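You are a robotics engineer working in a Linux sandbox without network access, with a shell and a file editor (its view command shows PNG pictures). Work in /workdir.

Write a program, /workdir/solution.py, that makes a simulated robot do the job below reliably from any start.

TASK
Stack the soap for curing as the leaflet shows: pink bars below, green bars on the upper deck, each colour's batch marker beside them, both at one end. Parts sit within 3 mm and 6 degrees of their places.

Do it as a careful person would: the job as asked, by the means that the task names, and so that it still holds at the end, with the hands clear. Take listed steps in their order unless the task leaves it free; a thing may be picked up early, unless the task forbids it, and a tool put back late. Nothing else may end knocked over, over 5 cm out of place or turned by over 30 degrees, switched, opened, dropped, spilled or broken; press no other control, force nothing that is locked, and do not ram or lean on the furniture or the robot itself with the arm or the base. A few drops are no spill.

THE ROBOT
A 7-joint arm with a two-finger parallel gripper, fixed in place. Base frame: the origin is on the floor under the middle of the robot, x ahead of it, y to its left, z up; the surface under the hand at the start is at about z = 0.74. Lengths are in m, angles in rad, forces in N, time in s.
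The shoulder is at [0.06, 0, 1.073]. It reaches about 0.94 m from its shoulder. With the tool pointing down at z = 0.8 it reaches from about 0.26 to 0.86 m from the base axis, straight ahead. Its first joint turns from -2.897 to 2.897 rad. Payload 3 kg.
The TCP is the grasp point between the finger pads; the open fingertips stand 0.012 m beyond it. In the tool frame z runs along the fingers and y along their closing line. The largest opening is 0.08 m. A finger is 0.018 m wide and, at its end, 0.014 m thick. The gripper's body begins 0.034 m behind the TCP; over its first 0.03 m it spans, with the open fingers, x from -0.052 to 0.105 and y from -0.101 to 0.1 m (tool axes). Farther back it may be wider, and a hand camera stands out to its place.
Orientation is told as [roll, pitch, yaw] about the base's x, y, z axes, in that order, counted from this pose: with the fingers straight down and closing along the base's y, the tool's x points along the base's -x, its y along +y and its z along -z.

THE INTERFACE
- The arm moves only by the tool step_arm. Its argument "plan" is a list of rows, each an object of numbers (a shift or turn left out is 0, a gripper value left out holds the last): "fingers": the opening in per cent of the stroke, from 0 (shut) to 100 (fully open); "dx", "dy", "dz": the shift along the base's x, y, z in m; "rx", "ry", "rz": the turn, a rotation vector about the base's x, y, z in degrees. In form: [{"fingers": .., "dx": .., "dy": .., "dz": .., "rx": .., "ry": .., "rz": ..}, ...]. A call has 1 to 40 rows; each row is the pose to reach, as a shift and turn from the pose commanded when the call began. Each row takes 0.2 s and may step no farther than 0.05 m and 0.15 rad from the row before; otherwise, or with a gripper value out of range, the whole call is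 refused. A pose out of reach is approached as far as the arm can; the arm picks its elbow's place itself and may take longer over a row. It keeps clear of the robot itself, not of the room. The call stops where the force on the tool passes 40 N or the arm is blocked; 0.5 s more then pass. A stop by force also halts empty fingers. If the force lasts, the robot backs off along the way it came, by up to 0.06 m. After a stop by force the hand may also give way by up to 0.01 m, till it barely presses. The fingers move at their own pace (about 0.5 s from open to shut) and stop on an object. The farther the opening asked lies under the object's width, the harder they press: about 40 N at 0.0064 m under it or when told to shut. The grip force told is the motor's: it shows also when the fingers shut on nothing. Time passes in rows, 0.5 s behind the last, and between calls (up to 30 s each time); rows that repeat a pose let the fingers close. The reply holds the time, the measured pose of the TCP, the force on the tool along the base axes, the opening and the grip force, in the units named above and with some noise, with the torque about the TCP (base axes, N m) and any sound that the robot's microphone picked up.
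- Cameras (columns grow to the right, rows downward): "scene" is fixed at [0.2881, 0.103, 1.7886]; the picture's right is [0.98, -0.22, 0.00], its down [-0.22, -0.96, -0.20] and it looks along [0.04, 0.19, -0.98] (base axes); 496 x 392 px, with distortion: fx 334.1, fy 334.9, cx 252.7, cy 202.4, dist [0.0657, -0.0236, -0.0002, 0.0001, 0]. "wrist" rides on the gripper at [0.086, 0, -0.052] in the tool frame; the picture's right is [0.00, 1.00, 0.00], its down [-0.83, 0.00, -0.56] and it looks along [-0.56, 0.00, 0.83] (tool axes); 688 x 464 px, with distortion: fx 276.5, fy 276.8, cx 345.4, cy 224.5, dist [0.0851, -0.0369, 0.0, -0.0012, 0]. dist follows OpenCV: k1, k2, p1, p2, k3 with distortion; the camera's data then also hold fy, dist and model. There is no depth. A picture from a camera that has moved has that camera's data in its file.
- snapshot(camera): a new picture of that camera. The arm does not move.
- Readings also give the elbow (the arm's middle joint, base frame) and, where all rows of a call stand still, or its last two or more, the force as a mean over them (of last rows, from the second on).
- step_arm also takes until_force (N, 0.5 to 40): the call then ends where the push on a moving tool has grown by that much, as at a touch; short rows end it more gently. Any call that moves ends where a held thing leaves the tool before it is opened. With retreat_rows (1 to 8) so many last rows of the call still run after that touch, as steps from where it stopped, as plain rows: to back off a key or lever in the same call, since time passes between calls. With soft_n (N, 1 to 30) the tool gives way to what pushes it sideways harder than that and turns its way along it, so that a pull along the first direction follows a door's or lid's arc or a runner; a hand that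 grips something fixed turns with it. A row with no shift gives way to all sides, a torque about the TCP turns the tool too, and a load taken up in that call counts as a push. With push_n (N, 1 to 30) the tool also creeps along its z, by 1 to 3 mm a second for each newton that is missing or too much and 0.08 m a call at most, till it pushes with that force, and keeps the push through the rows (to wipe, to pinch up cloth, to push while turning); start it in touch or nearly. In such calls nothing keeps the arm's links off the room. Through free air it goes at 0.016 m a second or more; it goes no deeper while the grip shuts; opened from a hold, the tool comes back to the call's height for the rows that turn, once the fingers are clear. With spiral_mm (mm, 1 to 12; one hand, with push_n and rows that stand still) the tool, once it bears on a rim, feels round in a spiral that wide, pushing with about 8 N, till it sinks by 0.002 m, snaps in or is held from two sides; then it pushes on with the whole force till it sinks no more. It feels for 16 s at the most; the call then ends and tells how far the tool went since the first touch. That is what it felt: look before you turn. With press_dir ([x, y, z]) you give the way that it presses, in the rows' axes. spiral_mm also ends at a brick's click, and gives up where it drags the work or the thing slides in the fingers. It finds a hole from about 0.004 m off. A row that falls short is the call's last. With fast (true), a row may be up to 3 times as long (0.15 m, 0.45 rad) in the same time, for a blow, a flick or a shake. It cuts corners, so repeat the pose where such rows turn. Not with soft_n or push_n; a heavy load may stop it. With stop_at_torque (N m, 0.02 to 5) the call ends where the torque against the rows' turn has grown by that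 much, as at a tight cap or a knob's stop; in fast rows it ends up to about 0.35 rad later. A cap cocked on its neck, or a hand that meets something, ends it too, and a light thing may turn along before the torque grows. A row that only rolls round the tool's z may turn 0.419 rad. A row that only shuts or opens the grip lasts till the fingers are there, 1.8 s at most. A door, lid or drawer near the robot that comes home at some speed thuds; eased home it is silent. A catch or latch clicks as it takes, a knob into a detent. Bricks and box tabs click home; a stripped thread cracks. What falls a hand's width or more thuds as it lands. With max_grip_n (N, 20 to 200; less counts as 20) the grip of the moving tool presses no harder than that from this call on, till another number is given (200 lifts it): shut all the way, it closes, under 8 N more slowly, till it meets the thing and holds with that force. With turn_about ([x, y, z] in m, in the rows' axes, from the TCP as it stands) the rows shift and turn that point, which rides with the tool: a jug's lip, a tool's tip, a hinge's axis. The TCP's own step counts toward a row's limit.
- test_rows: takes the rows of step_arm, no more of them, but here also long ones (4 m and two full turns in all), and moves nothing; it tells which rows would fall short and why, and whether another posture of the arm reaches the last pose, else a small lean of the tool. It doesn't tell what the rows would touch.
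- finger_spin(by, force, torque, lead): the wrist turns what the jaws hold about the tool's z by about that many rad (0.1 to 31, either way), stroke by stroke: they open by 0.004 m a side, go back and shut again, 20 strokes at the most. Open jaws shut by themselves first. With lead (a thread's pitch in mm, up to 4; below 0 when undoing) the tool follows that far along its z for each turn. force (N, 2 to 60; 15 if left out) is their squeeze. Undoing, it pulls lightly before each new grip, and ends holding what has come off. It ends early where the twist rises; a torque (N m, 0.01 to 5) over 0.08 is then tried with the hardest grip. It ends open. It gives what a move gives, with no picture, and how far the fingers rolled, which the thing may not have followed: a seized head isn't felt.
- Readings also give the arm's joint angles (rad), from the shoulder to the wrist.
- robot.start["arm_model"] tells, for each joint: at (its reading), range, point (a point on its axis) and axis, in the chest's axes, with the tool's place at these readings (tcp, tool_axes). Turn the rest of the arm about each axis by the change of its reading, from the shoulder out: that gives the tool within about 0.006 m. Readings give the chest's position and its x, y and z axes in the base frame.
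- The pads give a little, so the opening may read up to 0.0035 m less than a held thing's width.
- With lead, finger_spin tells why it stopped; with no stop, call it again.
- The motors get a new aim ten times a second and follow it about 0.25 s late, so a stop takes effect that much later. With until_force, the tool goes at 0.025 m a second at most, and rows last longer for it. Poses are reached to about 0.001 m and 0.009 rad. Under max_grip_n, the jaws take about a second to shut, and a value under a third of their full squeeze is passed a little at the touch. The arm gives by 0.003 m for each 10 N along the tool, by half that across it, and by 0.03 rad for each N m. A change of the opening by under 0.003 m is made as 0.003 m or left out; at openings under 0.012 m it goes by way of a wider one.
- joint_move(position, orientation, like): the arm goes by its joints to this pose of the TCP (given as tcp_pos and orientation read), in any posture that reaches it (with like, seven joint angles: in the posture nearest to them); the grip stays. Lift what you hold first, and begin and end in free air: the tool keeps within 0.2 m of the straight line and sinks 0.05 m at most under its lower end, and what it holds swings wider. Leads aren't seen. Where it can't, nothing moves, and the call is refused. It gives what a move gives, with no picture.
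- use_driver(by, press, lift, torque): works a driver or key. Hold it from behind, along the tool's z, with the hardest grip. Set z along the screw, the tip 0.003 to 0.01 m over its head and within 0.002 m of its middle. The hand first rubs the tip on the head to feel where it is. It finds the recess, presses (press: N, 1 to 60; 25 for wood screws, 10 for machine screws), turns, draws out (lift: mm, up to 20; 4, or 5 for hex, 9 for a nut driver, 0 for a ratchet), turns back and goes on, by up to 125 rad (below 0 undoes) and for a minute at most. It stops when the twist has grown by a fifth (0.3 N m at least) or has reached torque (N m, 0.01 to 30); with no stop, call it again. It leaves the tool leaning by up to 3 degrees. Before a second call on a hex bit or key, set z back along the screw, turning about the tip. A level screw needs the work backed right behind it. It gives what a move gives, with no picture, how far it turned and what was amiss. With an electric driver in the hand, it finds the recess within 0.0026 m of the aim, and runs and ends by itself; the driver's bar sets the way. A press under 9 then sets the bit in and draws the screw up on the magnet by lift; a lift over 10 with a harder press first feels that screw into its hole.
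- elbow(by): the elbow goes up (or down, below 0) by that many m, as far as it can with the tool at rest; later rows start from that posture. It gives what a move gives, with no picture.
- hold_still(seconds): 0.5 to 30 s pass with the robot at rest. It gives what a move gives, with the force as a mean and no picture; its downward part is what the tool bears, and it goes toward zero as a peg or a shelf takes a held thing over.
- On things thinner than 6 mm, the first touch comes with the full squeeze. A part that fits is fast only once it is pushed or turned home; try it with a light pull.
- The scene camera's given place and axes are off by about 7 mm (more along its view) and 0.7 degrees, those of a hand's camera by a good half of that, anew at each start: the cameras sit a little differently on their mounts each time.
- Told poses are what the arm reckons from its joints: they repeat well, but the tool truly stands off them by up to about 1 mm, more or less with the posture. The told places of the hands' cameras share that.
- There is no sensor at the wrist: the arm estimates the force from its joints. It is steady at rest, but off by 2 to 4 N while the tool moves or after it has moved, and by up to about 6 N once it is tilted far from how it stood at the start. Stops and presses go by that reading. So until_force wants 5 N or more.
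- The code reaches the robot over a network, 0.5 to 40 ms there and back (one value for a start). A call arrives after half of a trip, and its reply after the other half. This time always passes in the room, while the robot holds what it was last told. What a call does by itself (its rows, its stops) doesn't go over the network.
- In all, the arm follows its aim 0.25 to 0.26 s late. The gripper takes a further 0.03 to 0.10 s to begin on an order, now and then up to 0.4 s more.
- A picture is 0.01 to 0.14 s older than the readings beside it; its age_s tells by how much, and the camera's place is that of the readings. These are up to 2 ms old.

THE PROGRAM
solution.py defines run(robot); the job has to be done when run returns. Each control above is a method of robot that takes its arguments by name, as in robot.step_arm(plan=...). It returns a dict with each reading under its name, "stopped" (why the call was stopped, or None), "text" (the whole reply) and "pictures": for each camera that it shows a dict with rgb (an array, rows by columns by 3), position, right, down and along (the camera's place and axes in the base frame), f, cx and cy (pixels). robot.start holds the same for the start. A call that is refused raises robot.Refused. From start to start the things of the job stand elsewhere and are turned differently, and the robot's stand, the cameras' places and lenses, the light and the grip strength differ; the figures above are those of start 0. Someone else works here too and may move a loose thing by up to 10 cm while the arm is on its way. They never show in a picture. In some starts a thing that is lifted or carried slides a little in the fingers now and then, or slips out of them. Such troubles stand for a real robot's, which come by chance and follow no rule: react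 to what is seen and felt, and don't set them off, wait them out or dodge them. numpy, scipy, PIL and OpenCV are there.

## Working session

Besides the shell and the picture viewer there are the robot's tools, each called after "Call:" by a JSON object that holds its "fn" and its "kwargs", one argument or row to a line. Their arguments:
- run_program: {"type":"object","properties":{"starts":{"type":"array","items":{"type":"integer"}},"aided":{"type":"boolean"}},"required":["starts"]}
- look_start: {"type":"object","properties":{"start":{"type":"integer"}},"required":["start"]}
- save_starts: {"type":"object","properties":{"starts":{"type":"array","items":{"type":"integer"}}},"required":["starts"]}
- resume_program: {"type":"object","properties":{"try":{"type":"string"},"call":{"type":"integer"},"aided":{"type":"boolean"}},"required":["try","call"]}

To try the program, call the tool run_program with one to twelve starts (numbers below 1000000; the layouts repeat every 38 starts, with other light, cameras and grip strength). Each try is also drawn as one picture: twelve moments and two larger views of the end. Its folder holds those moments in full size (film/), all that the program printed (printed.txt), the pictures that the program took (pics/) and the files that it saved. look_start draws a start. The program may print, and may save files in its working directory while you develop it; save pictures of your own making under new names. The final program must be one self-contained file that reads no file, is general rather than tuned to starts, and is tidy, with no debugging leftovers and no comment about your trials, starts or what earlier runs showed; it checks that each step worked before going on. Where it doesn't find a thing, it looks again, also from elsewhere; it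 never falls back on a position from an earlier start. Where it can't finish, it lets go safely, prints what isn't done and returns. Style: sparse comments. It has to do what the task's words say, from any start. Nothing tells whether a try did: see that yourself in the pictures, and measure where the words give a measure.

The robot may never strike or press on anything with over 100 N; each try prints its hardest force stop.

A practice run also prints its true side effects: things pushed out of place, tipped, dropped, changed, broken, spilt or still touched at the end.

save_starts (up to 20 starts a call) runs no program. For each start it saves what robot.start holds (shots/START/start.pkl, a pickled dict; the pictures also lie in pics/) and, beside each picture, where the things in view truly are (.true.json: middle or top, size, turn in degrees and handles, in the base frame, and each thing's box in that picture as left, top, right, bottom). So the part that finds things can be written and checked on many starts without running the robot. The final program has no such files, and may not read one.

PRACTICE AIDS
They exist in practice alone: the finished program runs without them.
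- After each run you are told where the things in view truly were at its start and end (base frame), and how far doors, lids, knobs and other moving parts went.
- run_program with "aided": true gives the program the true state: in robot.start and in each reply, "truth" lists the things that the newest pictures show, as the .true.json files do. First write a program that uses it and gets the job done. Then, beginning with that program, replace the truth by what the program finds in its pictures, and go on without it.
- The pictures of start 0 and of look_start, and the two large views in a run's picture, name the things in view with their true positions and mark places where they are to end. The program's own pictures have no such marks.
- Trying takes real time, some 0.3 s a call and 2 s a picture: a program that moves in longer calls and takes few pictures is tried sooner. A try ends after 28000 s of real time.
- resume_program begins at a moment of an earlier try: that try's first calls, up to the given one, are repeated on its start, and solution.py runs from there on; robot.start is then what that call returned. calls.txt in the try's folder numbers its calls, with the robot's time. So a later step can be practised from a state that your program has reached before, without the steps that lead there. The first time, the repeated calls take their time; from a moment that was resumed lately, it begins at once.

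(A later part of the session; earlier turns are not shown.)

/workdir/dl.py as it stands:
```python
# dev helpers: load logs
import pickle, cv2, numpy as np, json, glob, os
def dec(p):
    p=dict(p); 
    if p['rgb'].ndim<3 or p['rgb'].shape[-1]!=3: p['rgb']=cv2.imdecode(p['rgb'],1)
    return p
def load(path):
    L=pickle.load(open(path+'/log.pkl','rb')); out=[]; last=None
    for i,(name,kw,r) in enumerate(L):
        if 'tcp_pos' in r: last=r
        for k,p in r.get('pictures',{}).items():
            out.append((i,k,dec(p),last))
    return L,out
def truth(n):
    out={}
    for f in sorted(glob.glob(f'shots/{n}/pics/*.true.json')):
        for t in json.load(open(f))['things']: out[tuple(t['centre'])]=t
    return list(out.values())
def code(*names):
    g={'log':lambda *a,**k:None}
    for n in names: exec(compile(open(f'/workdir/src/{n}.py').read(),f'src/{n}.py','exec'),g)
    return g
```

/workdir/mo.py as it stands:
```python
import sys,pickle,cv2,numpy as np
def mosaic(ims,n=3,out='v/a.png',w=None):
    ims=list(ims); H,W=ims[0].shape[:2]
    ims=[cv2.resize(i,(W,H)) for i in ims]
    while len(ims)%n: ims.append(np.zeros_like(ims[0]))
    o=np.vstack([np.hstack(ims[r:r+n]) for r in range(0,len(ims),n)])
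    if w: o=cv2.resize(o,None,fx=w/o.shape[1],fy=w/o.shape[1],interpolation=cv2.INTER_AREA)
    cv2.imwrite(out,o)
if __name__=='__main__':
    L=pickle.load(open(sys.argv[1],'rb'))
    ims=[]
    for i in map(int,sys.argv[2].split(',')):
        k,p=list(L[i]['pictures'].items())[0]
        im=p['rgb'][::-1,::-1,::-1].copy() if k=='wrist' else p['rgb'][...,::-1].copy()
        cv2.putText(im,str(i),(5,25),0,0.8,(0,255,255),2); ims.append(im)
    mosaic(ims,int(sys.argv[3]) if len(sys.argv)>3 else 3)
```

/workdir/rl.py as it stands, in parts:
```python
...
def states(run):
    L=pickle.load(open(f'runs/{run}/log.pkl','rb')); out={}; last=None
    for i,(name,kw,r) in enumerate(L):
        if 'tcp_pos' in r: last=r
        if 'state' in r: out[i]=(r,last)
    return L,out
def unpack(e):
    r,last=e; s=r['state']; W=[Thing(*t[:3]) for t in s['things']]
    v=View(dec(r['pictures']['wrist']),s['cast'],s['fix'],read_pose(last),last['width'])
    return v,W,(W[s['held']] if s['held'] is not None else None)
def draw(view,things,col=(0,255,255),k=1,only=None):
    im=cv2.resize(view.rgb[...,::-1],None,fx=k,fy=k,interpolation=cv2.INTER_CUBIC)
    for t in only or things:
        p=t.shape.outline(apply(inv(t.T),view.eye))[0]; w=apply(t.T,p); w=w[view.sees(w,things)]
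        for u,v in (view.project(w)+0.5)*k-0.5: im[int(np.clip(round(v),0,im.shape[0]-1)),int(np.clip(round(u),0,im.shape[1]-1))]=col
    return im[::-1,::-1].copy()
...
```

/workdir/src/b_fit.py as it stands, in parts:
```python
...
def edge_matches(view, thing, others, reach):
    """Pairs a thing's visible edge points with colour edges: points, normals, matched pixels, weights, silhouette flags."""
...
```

```bash
cd /workdir; python rl.py 014_start54 166,178,198,251 2; cat src/b_fit.py; grep "locate base\|locate deck" runs/014_start54/log.txt | cut -c1-100
```

```text
# ---------------------------------------------------------------- fitting shapes to pictures

def seen_edges(view, thing, others):
    """A thing's visible edge points: places, pixels, inward normals there, how squarely each shows, silhouette flags."""
    points, along, inward, rim = thing.shape.outline(apply(inv(thing.T), view.eye))
    keep = view.sees(apply(thing.T, points), [thing, *others])
    points, along, inward, rim = points[keep], along[keep], inward[keep], rim[keep]
    uv, ahead, inside = (view.project(apply(thing.T, points + d)) for d in (0, 1e-4 * along, 1e-3 * inward))
    length = norm(ahead - uv) + 1e-9
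    normal = (ahead - uv)[:, ::-1] * (1, -1) / length[:, None]
    normal *= np.where(((inside - uv) * normal).sum(1) < 0, -1, 1)[:, None]
    return points, uv, normal, length * norm(apply(thing.T, points) - view.eye) / (1e-4 * view.f[0]), rim


def edge_matches(view, thing, others, reach):
    """Pairs a thing's visible edge points with colour edges: points, normals, matched pixels, weights, silhouette flags."""
    points, uv, normal, square, rim = seen_edges(view, thing, others)
    if len(points) < 6:
        return None
    if not len(thing.shape.holes):
        rim = rim & np.isinf(thing.entry(view.eye, view.rays(uv - 1.5 * normal)))
    pixels = np.maximum(1.2, reach * view.f[0] / norm(apply(thing.T, points) - view.eye))[:, None]
    s = np.arange(-np.ceil(pixels.max()) - 2.5, np.ceil(pixels.max()) + 2.6, 0.5)
    line = uv[:, None] + s[:, None] * normal[:, None]
    colour, like, free = sample(view.smooth, line, cv2.INTER_CUBIC), view.likeness(thing, line), sample(view.frame, line)
    change = norm(colour[:, 2:] - colour[:, :-2])
    here, before, after = change[:, 3:-3], change[:, 2:-4], change[:, 4:-2]
    inner, outer, s = like[:, 8:], like[:, :-8], s[4:-4]
    fits = np.where(rim[:, None], (0.1 + inner) * (1 - 0.6 * outer), 0.4 * np.minimum(inner, outer))
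    strength = np.minimum(here / (colour[:, 4:-4].mean(-1) + 25), 0.45) * fits * (here >= before) * (here > after)
    strength *= (abs(s) <= pixels + 0.3) * (free[:, 4:-4] > 0.99)
    rows = np.arange(len(uv))
    best = rows, (strength * np.exp(-0.7 * (s / pixels) ** 2)).argmax(1)
    offset = s[best[1]] + 0.25 * np.clip((after[best] - before[best]) / (2 * here[best] - before[best] - after[best] + 1e-6), -1, 1)
    weight = ramp(strength[best], 0.01, 0.12) * ramp(square, 0.2, 0.5)
    return points, normal, uv + offset[:, None] * normal, weight, rim & (square > 0.4)


def fit(thing, views, others, freedom, reaches=(0.004, 0.002, 0.001), frame=None, telling=None):
    """Moves a thing onto its edges in the pictures and returns the share of its outline that meets an edge.

    `freedom` tells how far it may plausibly shift and turn along the axes of `frame` (default: level, at its middle).
    With `telling`, one of these axes, the edges that tell the shift along it count most.
    """
    frame = shift(*thing.centre) if frame is None else frame
    local, freedom = inv(frame) @ thing.T, np.array(freedom, float)
    axes = np.diag(freedom)[freedom > 0]
    x = np.zeros(len(axes))

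    def errors(x):
        T = frame @ step(x @ axes) @ local
        return np.concatenate([((view.project(apply(T, m[0])) - m[2]) * m[1]).sum(1) for view, m in matches])

    for reach in reaches:
        matches = [(view, m) for view in views for m in [edge_matches(view, thing, others, reach)] if m]
        if not matches:
            return 0.0
        weight, rim = (np.concatenate([m[k] for _, m in matches]) for k in (3, 4))
        pixel = np.concatenate([np.full(len(m[0]), norm(thing.centre - view.eye) / view.f[0]) for view, m in matches])
        now = errors(x)
        J = np.array([(errors(x + d) - now) / 1e-3 for d in 1e-3 * np.eye(len(x))]).reshape(len(x), len(now)).T
        start, left = x, now
        for width in (0.6, 0.4, 0.25, 0.25):
            w = 0.25 * weight / (1 + (left / np.maximum(0.5, width * reach / pixel)) ** 2) ** 2
            x = start - np.linalg.solve(J.T @ (w[:, None] * J) + np.eye(len(x)), J.T @ (w * now) + start)
            left = now + J @ (x - start)
        thing.T = frame @ step(x @ axes) @ local
    met = ramp(weight, 0, 0.5) * (abs(left) < np.maximum(0.9, 0.0006 / pixel))
    share = rim * (1 if telling is None else 0.1 + (J[:, telling] * pixel / freedom[telling]) ** 2 * 3)
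    return met @ share / (share.sum() + 5)


def refit(thing, views, others, freedom, offsets, frame=None):
    """Like `fit`, but from several offsets along the axes of `frame`, keeping the best."""
    frame = shift(*thing.centre) if frame is None else frame
    tries = [thing.at(frame @ step(d) @ inv(frame) @ thing.T) for d in offsets]
    supports = [fit(t, views, others, freedom, frame=frame) for t in tries]
    k = int(np.argmax(supports))
    thing.T = tries[k].T
    return supports[k]


def contrast(thing, view, others, way):
    """How much more of its colour shows just inside a thing's outline than just outside, above all across a direction."""
    points, uv, normal, _, rim = seen_edges(view, thing, others)
    if len(points) < 6:
        return 0.0
    rate = ((view.project(apply(thing.T, points) + 1e-3 * way) - uv) * normal).sum(1)
    inner, outer = (uv[:, None] + s * np.array([3, 5, 7])[:, None] * normal[:, None] for s in (1, -1))
    weight = rim * (0.1 + abs(rate)) * np.isinf(thing.entry(view.eye, view.rays(outer[:, 0])))
    weight *= sample(view.free if thing.kind == "post" else view.frame, outer).min(1)
    return (view.likeness(thing, inner) - view.likeness(thing, outer)).mean(1) @ weight / (weight.sum() + 1)


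def find_slide(thing, view, others):
    """The pose to which a held thing has slid, mostly downward. Changes too small or too unsure to tell are left out."""
    down = -view.tool[2, :3]
    frame = view.tool @ turn(y=np.arctan2(down[0], down[2]))
    slender = thing.kind == "post"
    freedom = (0.001, 0.0007, 0.01, 0.005, 0.005 if slender else 0.03, 0.05 if thing.kind == "marker" else 0.003)

    def attempt(offset):
        trial = thing.at(frame @ step(offset) @ inv(frame) @ thing.T)
        support = fit(trial, [view], others, freedom, frame=frame, telling=2) + contrast(trial, view, others, frame[:3, 2])
        change = inv(frame) @ trial.T @ inv(thing.T) @ frame
        d = np.r_[change[:3, 3], rotvec(change)]
        oddness = (15 * abs(d[0]) + 0.6 * abs(d[4]) + 30 * max(0, -d[2] - 0.002)) * (1 + slender)
        return support / 2 - min(0.25, oddness), support / 2, d

    tries = [attempt((0, 0, z, 0, 0, 0)) for z in np.arange(0, 0.04 if slender else 0.026, 0.002)]
    for _ in range(4):
        best = max(tries, key=lambda t: t[0])
        tries += [attempt(best[2] + (s * x, 0, s * z, 0, s * a, 0)) for s in (-1, 1)
                  for x, z, a in ((0.003, 0, 0), (0, 0.002, 0), (0, 0, 0.08), (0, 0, 0.2))]
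        if max(t[0] for t in tries) < best[0] + 0.01:
            break
    score, support, d = max(tries, key=lambda t: t[0])
    log("load", thing, first=tries[0][1], sup=support, d=1000 * d[:3], r=d[3:] / DEG)
    across = abs(d[0]) > 0.002 or abs(d[4]) > 2 * DEG
    d = d * (across, 0, abs(d[2]) > 0.0022, 0, across, abs(d[5]) > DEG)
    return frame @ step(d) @ inv(frame) @ thing.T if support > 0.5 or score > tries[0][0] + 0.2 else thing.T


def ridge_evidence(bar, views, others):
    """Positive if the outline of a bar's top shows the ridges, negative if it is straight."""
    ys, zs, evidence = np.arange(-0.0415, 0.042, 0.001), np.arange(0.061, 0.0701, 0.00025), 0.0
    for view, x in itertools.product(views, (-0.013, 0.013)):
        sheet = apply(bar.T, [[(x, y, z) for y in ys] for z in zs])
        uv = view.project(sheet)
        free = view.sees(sheet[-1], others) & np.isinf(bar.entry(view.eye, sheet[-1] - view.eye)) & (sheet[-1, :, 2] > TABLE + 0.005)
        if free.mean() > 0.8:
            colours = sample(view.smooth, uv, cv2.INTER_CUBIC)
            heights = zs[2:-2][norm(colours[4:] - colours[:-4]).argmax(0)].reshape(4, 21)
            left, crest, right = (np.median(heights[:, k:k + 5], 1) for k in (0, 8, 16))
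            rise = crest - (left + right) / 2
            bumps = (abs(left - right) < 0.0008) * (abs(rise - 0.0012) < 0.0018) * (2 * ramp(rise, 0.0002, 0.0009) - 1)
            across, along = uv[-1, 42] - uv[0, 42], uv[0, 43] - uv[0, 41]
            evidence += ramp(abs(np.linalg.det([across, along])) / norm(along), 3.5, 6) * bumps.mean()
    return evidence


def right_way_up(bar, views, others):
    """A bar's pose, turned over if its ridges are on the other side."""
    other = bar.at(bar.T @ shift(z=0.066) @ turn(y=np.pi))
    fit(other, views, others, ON_TABLE, (0.002, 0.001))
    log("ridges", bar, a=ridge_evidence(bar, views, others), b=ridge_evidence(other, views, others))
    return max(bar, other, key=lambda t: ridge_evidence(t, views, others) + 0.3 * t.upright).T


def filling(thing, views, others):
    """How much of a thing shows its colour where it should, and how much of it is in view (1 for a whole view)."""
    points = apply(thing.T, thing.shape.body)
    values = [view.likeness(thing, view.project(points[view.sees(points, others, thing.entry(view.eye, points - view.eye))]))
              for view in views]
    values = np.concatenate(values)
    return values.sum() / max(len(values), 1), len(values) / len(points)


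ON_TABLE = (0.01, 0.01, 0, 0, 0, 0.2)
LOOSE = (0.01, 0.01, 0.01, 0.2, 0.2, 0.2)
NUDGES = 0.003 * np.array([(x, y, 0, 0, 0, 0) for x, y in ((0, 0), (1, 0), (-1, 0), (0, 1), (0, -1))])
[27] locate base kept=0.48 best=0.58 moved=0.9mm/0.1°
[40] locate base kept=0.56 best=0.51 moved=1.3mm/0.1°
[52] locate base kept=0.43 best=0.60 moved=1.4mm/0.1°
[64] locate base kept=0.32 best=0.49 moved=2.1mm/0.1°
[76] locate base kept=0.24 best=0.56 moved=2.2mm/0.0°
[88] locate base kept=0.57 best=0.59 moved=0.1mm/0.1°
[113] locate deck kept=0.65 best=0.69 moved=0.4mm/0.0°
[140] locate base kept=0.28 best=0.50 moved=1.4mm/0.0°
[154] locate base kept=0.37 best=0.84 moved=1.1mm/0.0°
[166] locate base kept=0.74 best=0.79 moved=0.3mm/0.1°
[178] locate base kept=0.55 best=0.73 moved=3.6mm/0.1°
[198] locate base kept=0.26 best=0.60 moved=5.1mm/0.1°
[251] locate base kept=0.16 best=0.50 moved=0.9mm/0.0°
[274] locate deck kept=0.68 best=0.67 moved=0.4mm/0.1°
[316] locate deck kept=0.24 best=0.41 moved=5.8mm/0.0°
[328] locate deck kept=0.45 best=0.55 moved=1.4mm/0.1°
[341] locate deck kept=0.60 best=0.63 moved=0.5mm/0.0°
[353] locate deck kept=0.68 best=0.72 moved=0.4mm/0.0°
[369] locate deck kept=0.63 best=0.67 moved=0.4mm/0.0°
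[382] locate deck kept=0.69 best=0.71 moved=0.3mm/0.0°
```

View /workdir/v/a.png

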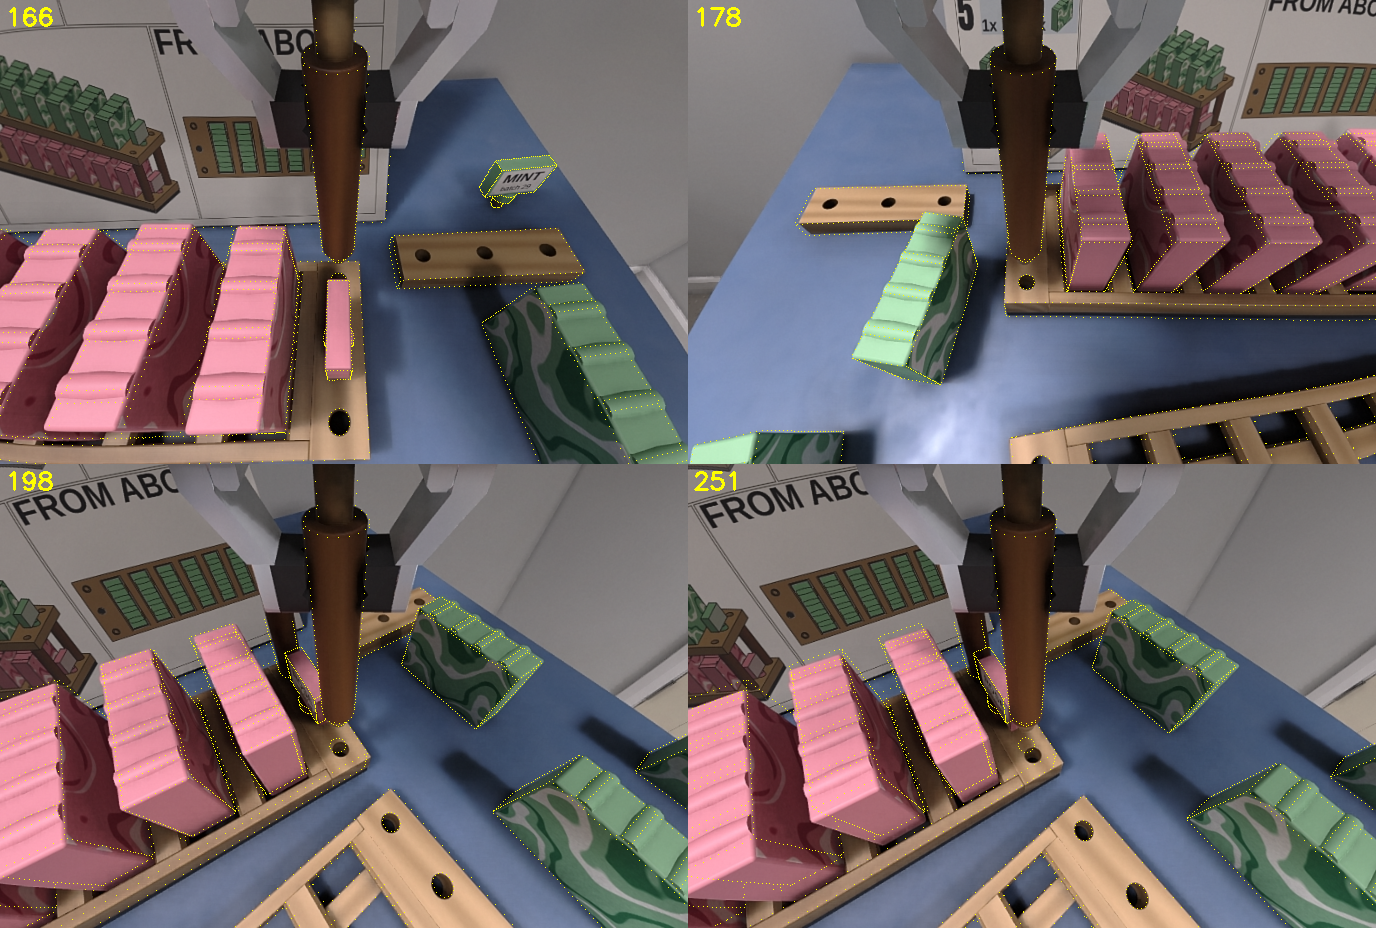

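```bash
cd /workdir; cat src/b_find.py; cat src/b_detect.py
```

```text
# ---------------------------------------------------------------- finding the racks

def table_centre(views):
    for view in views:
        v, u = np.nonzero(cv2.erode((view.like["blue"] * view.free > 0.8).astype(np.uint8), np.ones((3, 3))))
        if len(u) > 500:
            points = view.on_level(np.c_[u, v], TABLE)
            points = points[norm(points[:, :2]) < 1.15]
            if len(points) > 500:
                return np.mean(np.percentile(points, [5, 95], axis=0), 0)
    return None


def best_matches(image, grid, template, half, yaws, count, apart):
    """Best places (score, x, y, yaw) of a pattern, given as a function of x and y, in a level map."""
    cell = grid[0, 1, 0] - grid[0, 0, 0]
    patch = level_grid((0, 0), half, 0, cell)
    scores = np.array([cv2.filter2D(image, -1, template(*apply(turn(z=-yaw), patch).transpose(2, 0, 1)[:2]).astype(np.float32),
                                    borderType=cv2.BORDER_CONSTANT) for yaw in yaws])
    best, which, found = scores.max(0), scores.argmax(0), []
    for _ in range(count):
        i = np.unravel_index(best.argmax(), best.shape)
        found.append((best[i], *grid[i][:2], yaws[which[i]]))
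        best[norm(grid - grid[i]) < apart] = -1
    return found


def rack_pattern(x, y):
    inside = (abs(x) < 0.172) & (abs(y) < 0.055)
    slot = abs(x[..., None] - SLOTS).min(-1) < 0.0135
    gaps = slot & ((abs(y) < 0.015) | (abs(abs(y) - 0.04) < 0.005))
    wood = inside & ~(slot & (abs(y) < 0.047) & (abs(abs(y) - 0.025) > 0.006))
    around = (abs(x) < 0.19) & (abs(y) < 0.073) & ((abs(x) > 0.177) | (abs(y) > 0.061))
    return wood / wood.sum() - 0.6 * gaps / gaps.sum() - 0.4 * around / around.sum()


def find_racks(view, centre, away):
    """The base and the deck on the table, with y pointing roughly along `away`, or None."""
    grid = level_grid(centre, 0.45, TABLE + 0.02, 0.003)
    uv = view.project(grid)
    lit = view.like["wood"] * ramp(view.rgb[..., 0].astype(np.float32), 35, 70)
    found = best_matches(sample(lit, uv), grid, rack_pattern, 0.205, np.arange(0, 180, 2) * DEG, 2, 0.105)
    if found[1][0] < 0.3:
        return None
    poses, blue = [], []
    for _, x, y, yaw in found:
        T = shift(x, y, TABLE) @ turn(z=yaw)
        poses.append(T if T[:2, 1] @ away[:2] > 0 else T @ turn(z=np.pi))
        gaps = np.array([(s + a, b, 0.004) for s in SLOTS for a in (-0.008, 0, 0.008) for b in np.arange(-0.012, 0.013, 0.004)])
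        blue.append(sample(view.like["blue"], view.project(apply(T, gaps))).mean())
    k = int(np.argmin(blue))
    return Thing("base", "wood", poses[k] @ shift(z=BASE_HEIGHT)), Thing("deck", "wood", poses[1 - k] @ shift(z=DECK_HEIGHT))


def find_hole(view, point, reach):
    """The pixel of a dark round hole near a point on a level face, or None."""
    sight = view.eye - point
    grid = level_grid(point, reach + 0.008, point[2], 0.0004)
    uv = view.project(grid)
    if sight[2] < 0.45 * norm(sight) or sample(view.free, uv)[::8, ::8].mean() < 0.9:
        return None
    red = sample(view.rgb, uv, cv2.INTER_CUBIC)[..., 0]
    closed = cv2.morphologyEx(red, cv2.MORPH_CLOSE, cv2.getStructuringElement(cv2.MORPH_ELLIPSE, (37, 37)))
    _, _, stats, centres = cv2.connectedComponentsWithStats((red < 0.57 * closed - 2).astype(np.uint8))
    for (left, top, w, h, area), middle in zip(stats[1:], centres[1:]):
        offset = (middle - len(grid) // 2) * 0.0004
        whole = min(left, top) > 0 and max(left + w, top + h) < len(grid)
        if whole and 380 < area < 800 and abs(w - h) < 5 and 0.7 < area / (w * h) < 0.88 and norm(offset) < reach:
            return view.project(point + np.append(offset, 0))
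    return None


def calibrate(views, racks):
    """Fits the hand camera's mounting error and the racks' poses to their holes. Returns the error as a pose."""
    starts = [r.T for r in racks]

    def use(x):
        for view in views:
            view.T = view.told @ step(x[:6])
        for r, T, d in zip(racks, starts, x[6:].reshape(-1, 3)):
            r.T = T @ shift(d[0], d[1]) @ turn(z=d[2])
        return np.vstack([apply(r.T, HOLES) for r in racks])

    def errors(x):
        holes = use(x)
        return np.concatenate([view.project(holes[k]) - uv for view, k, uv in seen] + [x[:3] / 0.01, x[3:6] / 0.02])

    x = np.zeros(6 + 3 * len(racks))
    for reach in (0.016, 0.007, 0.004):
        holes = use(x)
        seen = [(view, k, uv) for view in views for k, hole in enumerate(holes)
                for uv in [find_hole(view, hole, reach)] if uv is not None]
        if len(seen) < 16:
            return None
        x = least_squares(errors, x, loss="cauchy" if reach < 0.01 else "soft_l1", f_scale=0.5, x_scale=0.001).x
    return step(x[:6]) if np.median(abs(errors(x))) < 0.5 else None


# ---------------------------------------------------------------- finding the other things

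# Resting poses on the table, the handiest first, each with the height at which it is looked for.
RESTS = {
    "bar": [(shift(), 0.064), (shift(0, 0.033, 0.044) @ turn(x=90 * DEG), 0.088), (shift(-0.033, 0, 0.013) @ turn(y=90 * DEG), 0.026)],
    "marker": [(shift(), 0.051), (shift(-0.025, 0, 0.0105) @ turn(y=95 * DEG), 0.0125)],
    "post": [(shift(z=0.003), 0.095), (shift(-0.06, 0, 0.009) @ turn(y=90 * DEG), 0.010)],
    "holder": [(shift(), HOLDER_HEIGHT)],
    "base": [(shift(z=BASE_HEIGHT), BASE_HEIGHT)],
    "deck": [(shift(z=DECK_HEIGHT), DECK_HEIGHT)],
}


def level_map(views, probe, grid, known):
    """How well the views agree that each point of a level grid has the probe's colour, known things left aside."""
    total, count = np.zeros(grid.shape[:2]), np.zeros(grid.shape[:2])
    for view in views:
        free = view.free.copy()
        for thing in known:
            for solid in thing.shape.solids:
                corners = apply(thing.T, solid.corners)
                if corners[:, 2].max() > grid[0, 0, 2] - 0.004:
                    view.paint(free, np.c_[corners[:, :2], np.maximum(corners[:, 2], grid[0, 0, 2])], 0)
        uv = view.project(grid)
        sight = view.eye - grid
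        weight = sample(free, uv) * ramp(sight[..., 2] / norm(sight), 0.25, 0.5)
        total += weight * view.likeness(probe, uv)
        count += weight
    return total / (count + 0.05)


def candidates(views, kind, colour, rest, table, known, count):
    T, level = rest
    probe = Thing(kind, colour, T)
    grid = level_grid(table.T[:2, 3], 0.5, TABLE + level, 0.002)
    image = ramp(level_map(views, probe, grid, known), 0.3, 0.9).astype(np.float32)

    def pattern(x, y):
        gap = probe.distance(np.c_[x.ravel(), y.ravel(), np.full(x.size, level - 0.003)]).reshape(x.shape)
        inside = gap < 0
        distance = cv2.distanceTransform((~inside).astype(np.uint8), cv2.DIST_L2, 3) * 0.002
        ring = (distance > 0.003) & (distance < 0.011)
        return inside / inside.sum() - 0.8 * ring / ring.sum()

    upright = T[2, 2] > 0.9
    yaws = np.arange(0, 1 if kind == "post" and upright else 360 if kind == "marker" and not upright else 180, 5) * DEG
    reach = 0.025 if kind == "post" and upright else probe.shape.radius + 0.012
    return [(score, probe.at(shift(x, y, TABLE) @ turn(z=yaw) @ T))
            for score, x, y, yaw in best_matches(image * table.holds(grid, -0.04), grid, pattern, reach, yaws, count, 0.02)
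            if score > 0.25 and table.holds((x, y, TABLE), -0.01)]


def find_leaflet(views, base):
    def pattern(x, y):
        sheet = (abs(x) < 0.208) & (abs(y - 0.012) < 0.008)
        before = (abs(x) < 0.208) & (abs(y + 0.010) < 0.006)
        beside = (abs(abs(x) - 0.228) < 0.010) & (abs(y - 0.012) < 0.012)
        return sheet / sheet.sum() - 0.5 * before / before.sum() - 0.5 * beside / beside.sum()

    leaflet = Thing("leaflet", "white", np.eye(4))
    grid = level_grid(apply(base.T, (0, 0.12, 0)), 0.36, TABLE, 0.003)
    image = level_map(views, leaflet, grid, []).astype(np.float32)
    (score, x, y, yaw), = best_matches(image, grid, pattern, 0.25, heading(base.T) + np.arange(-40, 41) * DEG, 1, 0)
    leaflet.T = shift(x, y, TABLE) @ turn(z=yaw)
    return leaflet if score > 0.45 else None


class Table:
    """The blue top, with y pointing the leaflet's way."""

    half = np.array([0.394, 0.309])

    def __init__(self, views, leaflet):
        def pattern(x, y):
            edge = np.maximum(abs(x) - self.half[0], abs(y) - self.half[1])
            return -np.sign(edge) * (abs(edge) < 0.02)

        grid = level_grid(leaflet.T[:2, 3], 0.65, TABLE, 0.005)
        image = level_map(views, Thing("holder", "blue", np.eye(4)), grid, []).astype(np.float32)
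        (_, x, y, yaw), = best_matches(image, grid, pattern, 0.48, heading(leaflet.T) + np.arange(-12, 13) * DEG, 1, 0)
        self.T = shift(x, y, TABLE) @ turn(z=yaw)

    def margin(self, points):
        return (self.half - abs(apply(inv(self.T), points)[..., :2])).min(-1)

    def holds(self, points, margin=0.0):
        return self.margin(points) > margin


def unexplained(view, probe, known):
    """+1 where the probe's colour shows and no known thing accounts for it, -1 where the probe can't be, else 0."""
    alike, tall = 1 - view.free, np.zeros_like(view.free)
    for thing in known:
        for solid in thing.shape.solids:
            corners = apply(thing.T, solid.swollen)
            if thing.colour in (probe.colour, "white") or (thing.colour, probe.colour) == ("brown", "wood"):
                view.paint(alike, corners, 1)
            elif corners[:, 2].max() > TABLE + 0.04:
                view.paint(tall, corners, 1)
    own = ramp(view.like[probe.colour], 0.3, 0.8) * (1 - alike)
    if len(probe.shape.holes):
        own = cv2.morphologyEx(own, cv2.MORPH_CLOSE, cv2.getStructuringElement(cv2.MORPH_ELLIPSE, (41, 41)))
    other = ramp(view.likeness(probe, np.indices(own.shape)[::-1].transpose(1, 2, 0)), 0.5, 0.1) * (1 - alike) * (1 - tall)
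    return (own - other * (1 - own)).astype(np.float32)


def fit_block(half, point, eyes, rays, depths, weights):
    """The pose near a point of a block that meets as many rays of positive weight, and as few others, as can be."""
    rng, count = np.random.default_rng(0), 900
    R, t = Rotation.random(count, rng).as_matrix(), point + rng.normal(0, 0.3 * norm(half), (count, 3))
    for scale in 0.72 ** np.arange(12):
        t[:, 2] = np.maximum(t[:, 2], TABLE + abs(R[:, 2]) @ half)
        start = ((eyes @ R) - (t[:, None] @ R)).astype(np.float32)
        rate = 1 / ((rays @ R).astype(np.float32) + 1e-9)
        middle, span = -start * rate, half.astype(np.float32) * abs(rate)
        first = (middle - span).max(-1)
        score = (first < np.minimum((middle + span).min(-1), depths)) @ weights
        best = np.argsort(-score)[:int(6 + 50 * scale)]
        parents = np.resize(best, count if scale > 0.3 else count // 2)
        noise = scale * rng.normal(0, 1, (len(parents), 6)) * (np.arange(len(parents)) >= len(best))[:, None]
        R, t = R[parents] @ Rotation.from_rotvec(0.3 * noise[:, 3:]).as_matrix(), t[parents] + 0.008 * noise[:, :3]
    T = shift(*t[0])
    T[:3, :3] = R[0]
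    return T


def tumbled(views, probe, known, table):
    """Possible poses of a thing that lies askew or on top of others."""
    maps = [unexplained(view, probe, known) for view in views]
    grid = np.vstack([level_grid(table.T[:2, 3], 0.5, TABLE + z, 0.007) for z in np.arange(0.008, 0.22, 0.01)])
    votes = sum(sample(cv2.blur(image, (5, 5)), view.project(grid)) for view, image in zip(views, maps)) * table.holds(grid, -0.02)
    box = np.c_[probe.shape.low, probe.shape.high] if probe.kind != "marker" else probe.shape.boxes[0]
    half = (box[:, 1] - box[:, 0]) / 2
    for _ in range(4):
        point = grid[np.unravel_index(votes.argmax(), votes.shape)]
        near = norm(grid - point) < norm(half)
        if votes.max() < 1.2:
            break
        point = np.average(grid[near], 0, ramp(votes[near], 0.6 * votes.max(), votes.max()))
        votes[near] = 0
        eyes, rays, weights = [], [], []
        for view, image in zip(views, maps):
            disc = level_grid((0, 0), 1, 0, 0.1).reshape(-1, 3)
            uv = view.project(point + (1.2 * norm(half) + 0.015) * disc[norm(disc) < 1] @ view.T[:3, :3].T)
            weight = sample(image, uv)
            if (weight > 0.5).sum() > 2:
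                rays.append(view.rays(uv[weight != 0]))
                weights.append(weight[weight != 0])
                eyes.append(np.tile(view.eye, (len(rays[-1]), 1)))
        if len(rays) < 2:
            continue
        depths = np.concatenate([np.min([t.entry(eye[0], r) for t in known], 0) for eye, r in zip(eyes, rays)])
        T = fit_block(half, point, np.vstack(eyes), np.vstack(rays), depths + 0.002, np.concatenate(weights))
        for flip in (np.eye(4), turn(x=np.pi)):
            thing = probe.at(T @ flip @ shift(*-box.mean(1)))
            fit(thing, views, known, LOOSE, (0.008, 0.004))
            along = np.eye(6)[half.argmax()] * (0.003 + 0.03 * half.max())
            refit(thing, views, known, LOOSE, [k * along for k in (0, -1, 1)], thing.T @ shift(*thing.shape.centre))
            if thing.kind == "post":
                thing.T = thing.T @ turn(z=np.arctan2(thing.T[2, 1], thing.T[2, 0]) + np.pi)
            yield thing


def can_rest(thing, known):
    """Whether a thing touches another or stands firmly on the table."""
    cloud = thing.cloud
    feet = cloud[cloud[:, 2] < TABLE + 0.004, :2].astype(np.float32)
    return (any(t.distance(cloud).min() < 0.004 for t in known)
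            or len(feet) > 2 and cv2.pointPolygonTest(cv2.convexHull(feet), tuple(thing.centre[:2]), True) > -0.003)


def sure(thing, support):
    return support > (0.67 if len(thing.shape.holes) else 0.5)


def search(views, wanted, known, table):
    """Looks for things, given as a list of (kind, colour), besides the known ones. Returns each found with whether it was plain to see."""
    wanted, found = list(wanted), {}
    for attempt in range(4):
        taken = known + list(found)
        offers = sorted((offer for kind, colour in set(wanted) for rest in RESTS[kind][:3 if attempt else 1]
                         for offer in candidates(views, kind, colour, rest, table, taken, wanted.count((kind, colour)) + 2)),
                        key=lambda offer: -offer[0])
        likely, rated = [], []
        for score, thing in offers:
            if score > 0.5 and not any(thing.overlaps(t) for t in taken + likely):
                likely.append(thing)
        if attempt > 1:
            offers += [(0, thing) for sort in set(wanted) for thing in tumbled(views, Thing(*sort, None), taken, table)
                       if can_rest(thing, taken + [t for t in likely if not t.overlaps(thing)])]
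        for score, thing in offers:
            if not any(thing.overlaps(t) for t in taken):
                others = taken + [t for t in likely if t is not thing and not t.overlaps(thing)]
                support = fit(thing, views, others, ON_TABLE)
                if attempt and score and support > 0.25:
                    support = refit(thing, views, others, ON_TABLE, 2 * NUDGES)
                fill, seen = filling(thing, views, others)
                if attempt:
                    log("offer", thing, at=1000 * thing.centre, z=thing.T[2, :3], score=score, sup=support, fill=fill, seen=seen)
                passable = attempt > 1 and support > (0.3 if thing.kind == "bar" else 0.4)
                if (sure(thing, support) or passable) and fill > 0.45 and seen > 0.6:
                    rated.append((support * fill + 0.04 * bool(score), thing))
        for _, thing in sorted(rated, key=lambda r: -r[0]):
            if thing.sort in wanted and not any(thing.overlaps(t) for t in known + list(found)):
                wanted.remove(thing.sort)
                found[thing] = attempt == 0
        if not wanted:
            break
    return found


def stray_area(view, things, spot, reach=0.2):
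    """How much pink or green that belongs to no known thing shows round a spot."""
    area = 0.0
    for colour in ("pink", "green"):
        known = 1 - view.free
        for thing in things:
            if thing.colour in (colour, "white"):
                for solid in thing.shape.solids:
                    view.paint(known, apply(thing.T, solid.swollen), 1)
        v, u = np.nonzero(cv2.erode(((view.like[colour] > 0.7) & (known == 0) & (view.smooth.max(-1) > 50)).astype(np.uint8), np.ones((5, 5))))
        if len(u):
            points = view.on_level(np.c_[u, v], max(spot[2], TABLE + 0.03))
            area += ((norm(points - view.eye) / view.f[0]) ** 2)[norm(points - spot) < reach].sum()
    return area
```

```bash
cd /workdir; for r in runs/014*; do echo $r; grep "locate base\|locate deck" $r/log.txt | awk '{printf "%s %s%s/%s/%s; ", $1,substr($3,1,1),substr($4,7),substr($5,7),substr($6,7,3)}'; echo; done; grep -n "down deck" runs/014_start49/log.txt | cut -c1-140
```

```text
runs/014_start40
[30] b.73/.79/0.5; [49] b.50/.56/0.7; [61] b.54/.57/0.6; [74] b.59/.59/0.5; [86] b.48/.57/2.7; [99] b.45/.56/2.7; [112] b.59/.61/0.3; [125] b.81/.78/0.5; [137] b.81/.83/0.2; [149] b.56/.56/0.6; [162] b.49/.53/0.7; [170] d.69/.69/0.3; [187] d.62/.65/0.6; [199] d.60/.58/0.3; [212] d.62/.65/0.5; [225] d.58/.64/0.7; [238] d.62/.65/0.3; [255] d.66/.69/0.4; [267] d.72/.74/0.7; 
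runs/014_start43
[28] b.84/.80/0.2; [40] b.82/.79/0.1; [52] b.52/.61/0.7; [64] b.55/.54/0.4; [77] b.62/.65/0.4; [89] b.41/.51/2.2; [102] b.43/.58/1.5; [115] b.42/.57/0.6; [128] b.72/.73/1.0; [141] b.42/.75/1.7; [154] b.55/.57/0.3; [167] b.54/.73/4.1; [178] d.69/.65/0.4; [204] d.22/.71/3.2; [217] d.59/.59/0.2; [230] d.62/.66/0.3; [243] d.64/.64/0.3; [255] d.55/.55/0.8; [268] d.66/.66/0.3; [280] d.69/.68/0.3; [295] d.52/.63/0.7; 
runs/014_start46
[48] b.76/.81/0.5; [61] b.67/.64/0.5; [76] b.58/.58/0.3; [89] b.61/.60/0.5; [101] b.45/.48/0.1; [114] b.58/.59/1.2; [127] b.54/.58/0.4; [140] b.80/.78/0.2; [152] b.72/.77/0.3; [164] b.48/.54/0.6; [178] b.53/.54/0.1; [185] d.69/.66/0.2; [202] d.68/.69/0.4; [214] d.57/.57/0.4; [226] d.58/.58/0.6; [239] d.54/.58/0.3; [252] d.58/.61/0.4; [265] d.63/.64/0.3; [277] d.69/.73/0.6; 
runs/014_start47
[29] b.59/.62/0.5; [46] b.47/.57/0.6; [58] b.56/.55/0.3; [71] b.55/.54/0.4; [118] b.48/.55/2.4; [131] b.50/.55/0.3; [144] b.38/.54/0.6; [157] d.65/.66/0.3; [170] d.79/.77/0.5; [210] b.70/.81/1.4; [256] b.28/.75/1.1; [268] b.43/.62/3.9; 
runs/014_start49
[41] b.77/.80/0.8; [53] b.55/.61/0.2; [66] b.57/.56/0.3; [79] b.56/.56/0.1; [92] b.37/.48/3.0; [105] b.36/.57/2.8; [118] b.57/.58/0.3; [146] b.89/.92/0.3; [158] b.66/.79/0.7; [170] b.34/.63/3.3; [187] b.34/.53/1.9; [198] d.68/.68/0.4; [265] d.58/.49/0.4; [292] d.29/.71/2.9; [305] d.54/.58/0.5; [318] d.63/.64/0.4; [331] d.61/.64/0.4; [344] d.45/.61/0.9; [357] d.57/.65/0.4; [371] d.58/.69/0.7; 
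runs/014_start53
[30] b.58/.57/0.5; [42] b.50/.56/0.3; [55] b.59/.62/0.2; [69] b.74/.77/0.3; [82] b.43/.39/0.8; [94] b.53/.57/1.1; [107] b.51/.52/0.1; [134] b.66/.80/1.1; [146] b.60/.82/0.2; [160] b.47/.61/0.9; [173] b.37/.54/0.7; [180] d.66/.67/0.7; [198] d.56/.56/0.1; [214] d.54/.56/0.3; [227] d.61/.64/0.5; [240] d.62/.60/0.4; [289] d.51/.61/0.8; [302] d.63/.65/0.2; [315] d.71/.68/0.5; 
runs/014_start54
[27] b.48/.58/0.9; [40] b.56/.51/1.3; [52] b.43/.60/1.4; [64] b.32/.49/2.1; [76] b.24/.56/2.2; [88] b.57/.59/0.1; [113] d.65/.69/0.4; [140] b.28/.50/1.4; [154] b.37/.84/1.1; [166] b.74/.79/0.3; [178] b.55/.73/3.6; [198] b.26/.60/5.1; [251] b.16/.50/0.9; [274] d.68/.67/0.4; [316] d.24/.41/5.8; [328] d.45/.55/1.4; [341] d.60/.63/0.5; [353] d.68/.72/0.4; [369] d.63/.67/0.4; [382] d.69/.71/0.3; 
runs/014_start57
[28] b.62/.63/0.2; [41] b.56/.58/0.2; [54] b.61/.64/0.3; [67] b.57/.58/0.4; [123] b.46/.53/1.5; [135] b.79/.79/0.4; [254] b.49/.56/0.5; [267] b.68/.78/0.6; [279] b.40/.78/0.9; [291] b.37/.51/1.1; [304] b.20/.50/1.2; [311] d.69/.68/0.2; [330] d.63/.64/0.5; [343] d.57/.58/0.3; [357] d.62/.62/0.5; [370] d.57/.61/0.6; [421] d.59/.60/0.1; [434] d.65/.69/0.5; [482] d.72/.70/0.3; 
129:[205] down deck off=(-0.3 -0.2 -18.4) r=(-0.1 0.0 -0.2) touched=True short=12.90 f=(-0.4 0.2 -1.3)
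131:[209] down deck off=(0.3 -0.1 -17.9) r=(-0.1 0.0 -0.2) touched=True short=12.50 f=(0.1 -0.3 0.0)
133:[213] down deck off=(0.4 0.2 -17.9) r=(0.2 0.0 0.2) touched=True short=6.00 f=(0.7 -0.2 1.5)
134:[214] down deck off=(0.4 0.2 -17.9) r=(0.2 0.0 0.2) touched=True short=5.30 f=(0.8 0.2 -1.8)
135:[215] down deck off=(0.4 0.2 -17.9) r=(0.2 0.0 0.2) touched=True short=5.30 f=(1.0 0.5 0.8)
137:[219] down deck off=(0.1 0.6 -17.6) r=(0.2 0.1 0.2) touched=True short=11.80 f=(0.1 1.3 1.1)
139:[223] down deck off=(0.1 -0.4 -17.4) r=(0.2 0.1 0.2) touched=True short=11.80 f=(0.7 0.7 -0.4)
141:[227] down deck off=(-0.7 0.1 -18.4) r=(0.2 0.1 0.2) touched=True short=11.70 f=(-0.2 0.1 -0.9)
143:[231] down deck off=(0.8 -0.2 -17.9) r=(0.1 -0.0 -0.2) touched=True short=11.30 f=(0.6 1.0 -1.9)
145:[235] down deck off=(-0.1 0.4 -18.5) r=(-0.2 -0.0 0.2) touched=True short=11.70 f=(0.4 0.0 1.0)
150:[243] down deck off=(0.2 0.2 -5.1) r=(-0.1 -0.1 0.1) touched=True short=-1.30 f=(0.5 1.2 -2.2)
180:[272] down deck off=(-0.6 0.3 -18.1) r=(-0.1 -0.1 -0.3) touched=True short=13.00 f=(0.0 0.0 -0.5)
182:[276] down deck off=(-0.9 0.3 -18.4) r=(-0.1 -0.0 0.1) touched=True short=13.00 f=(0.7 0.9 -1.1)
184:[280] down deck off=(-0.8 0.4 -17.9) r=(0.4 -0.1 0.2) touched=True short=5.60 f=(0.2 0.2 -1.4)
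185:[281] down deck off=(-0.8 0.4 -17.9) r=(0.4 -0.1 0.2) touched=False short=0.30 f=(0.1 -1.2 5.8)
```

```bash
cd /workdir; cat > t41.py <<'E'
from rl import *
from mo import mosaic
ims=[]
for run,i,box in (('014_start54',178,(300,230,560,360)),('014_start49',92,None),('014_start43',167,None),('014_start54',76,None)):
    L,S=states(run); k0=[k for k in sorted(S) if len(S[k][0]['state']['things'])>20][0]
    T0=S[k0][0]['state']['things'][0][2]
    v,W,h=unpack(S[i]); b=W[0]; b.T=T0
    im=draw(v,W,k=2,only=[b])
    m=edge_matches(v,b,W[1:],0.004)
    H,Wd=im.shape[:2]
    for (u,w),wt,rim in zip(m[2],m[3],m[4]):
        if wt>0.2: cv2.circle(im,(int(Wd-1-((u+.5)*2-.5)),int(H-1-((w+.5)*2-.5))),1,(0,0,255) if rim else (255,0,0),-1)
    ims.append(im[400:900,300:1100])
mosaic(ims,2)
E
python t41.py
```

```text
(no output)
```

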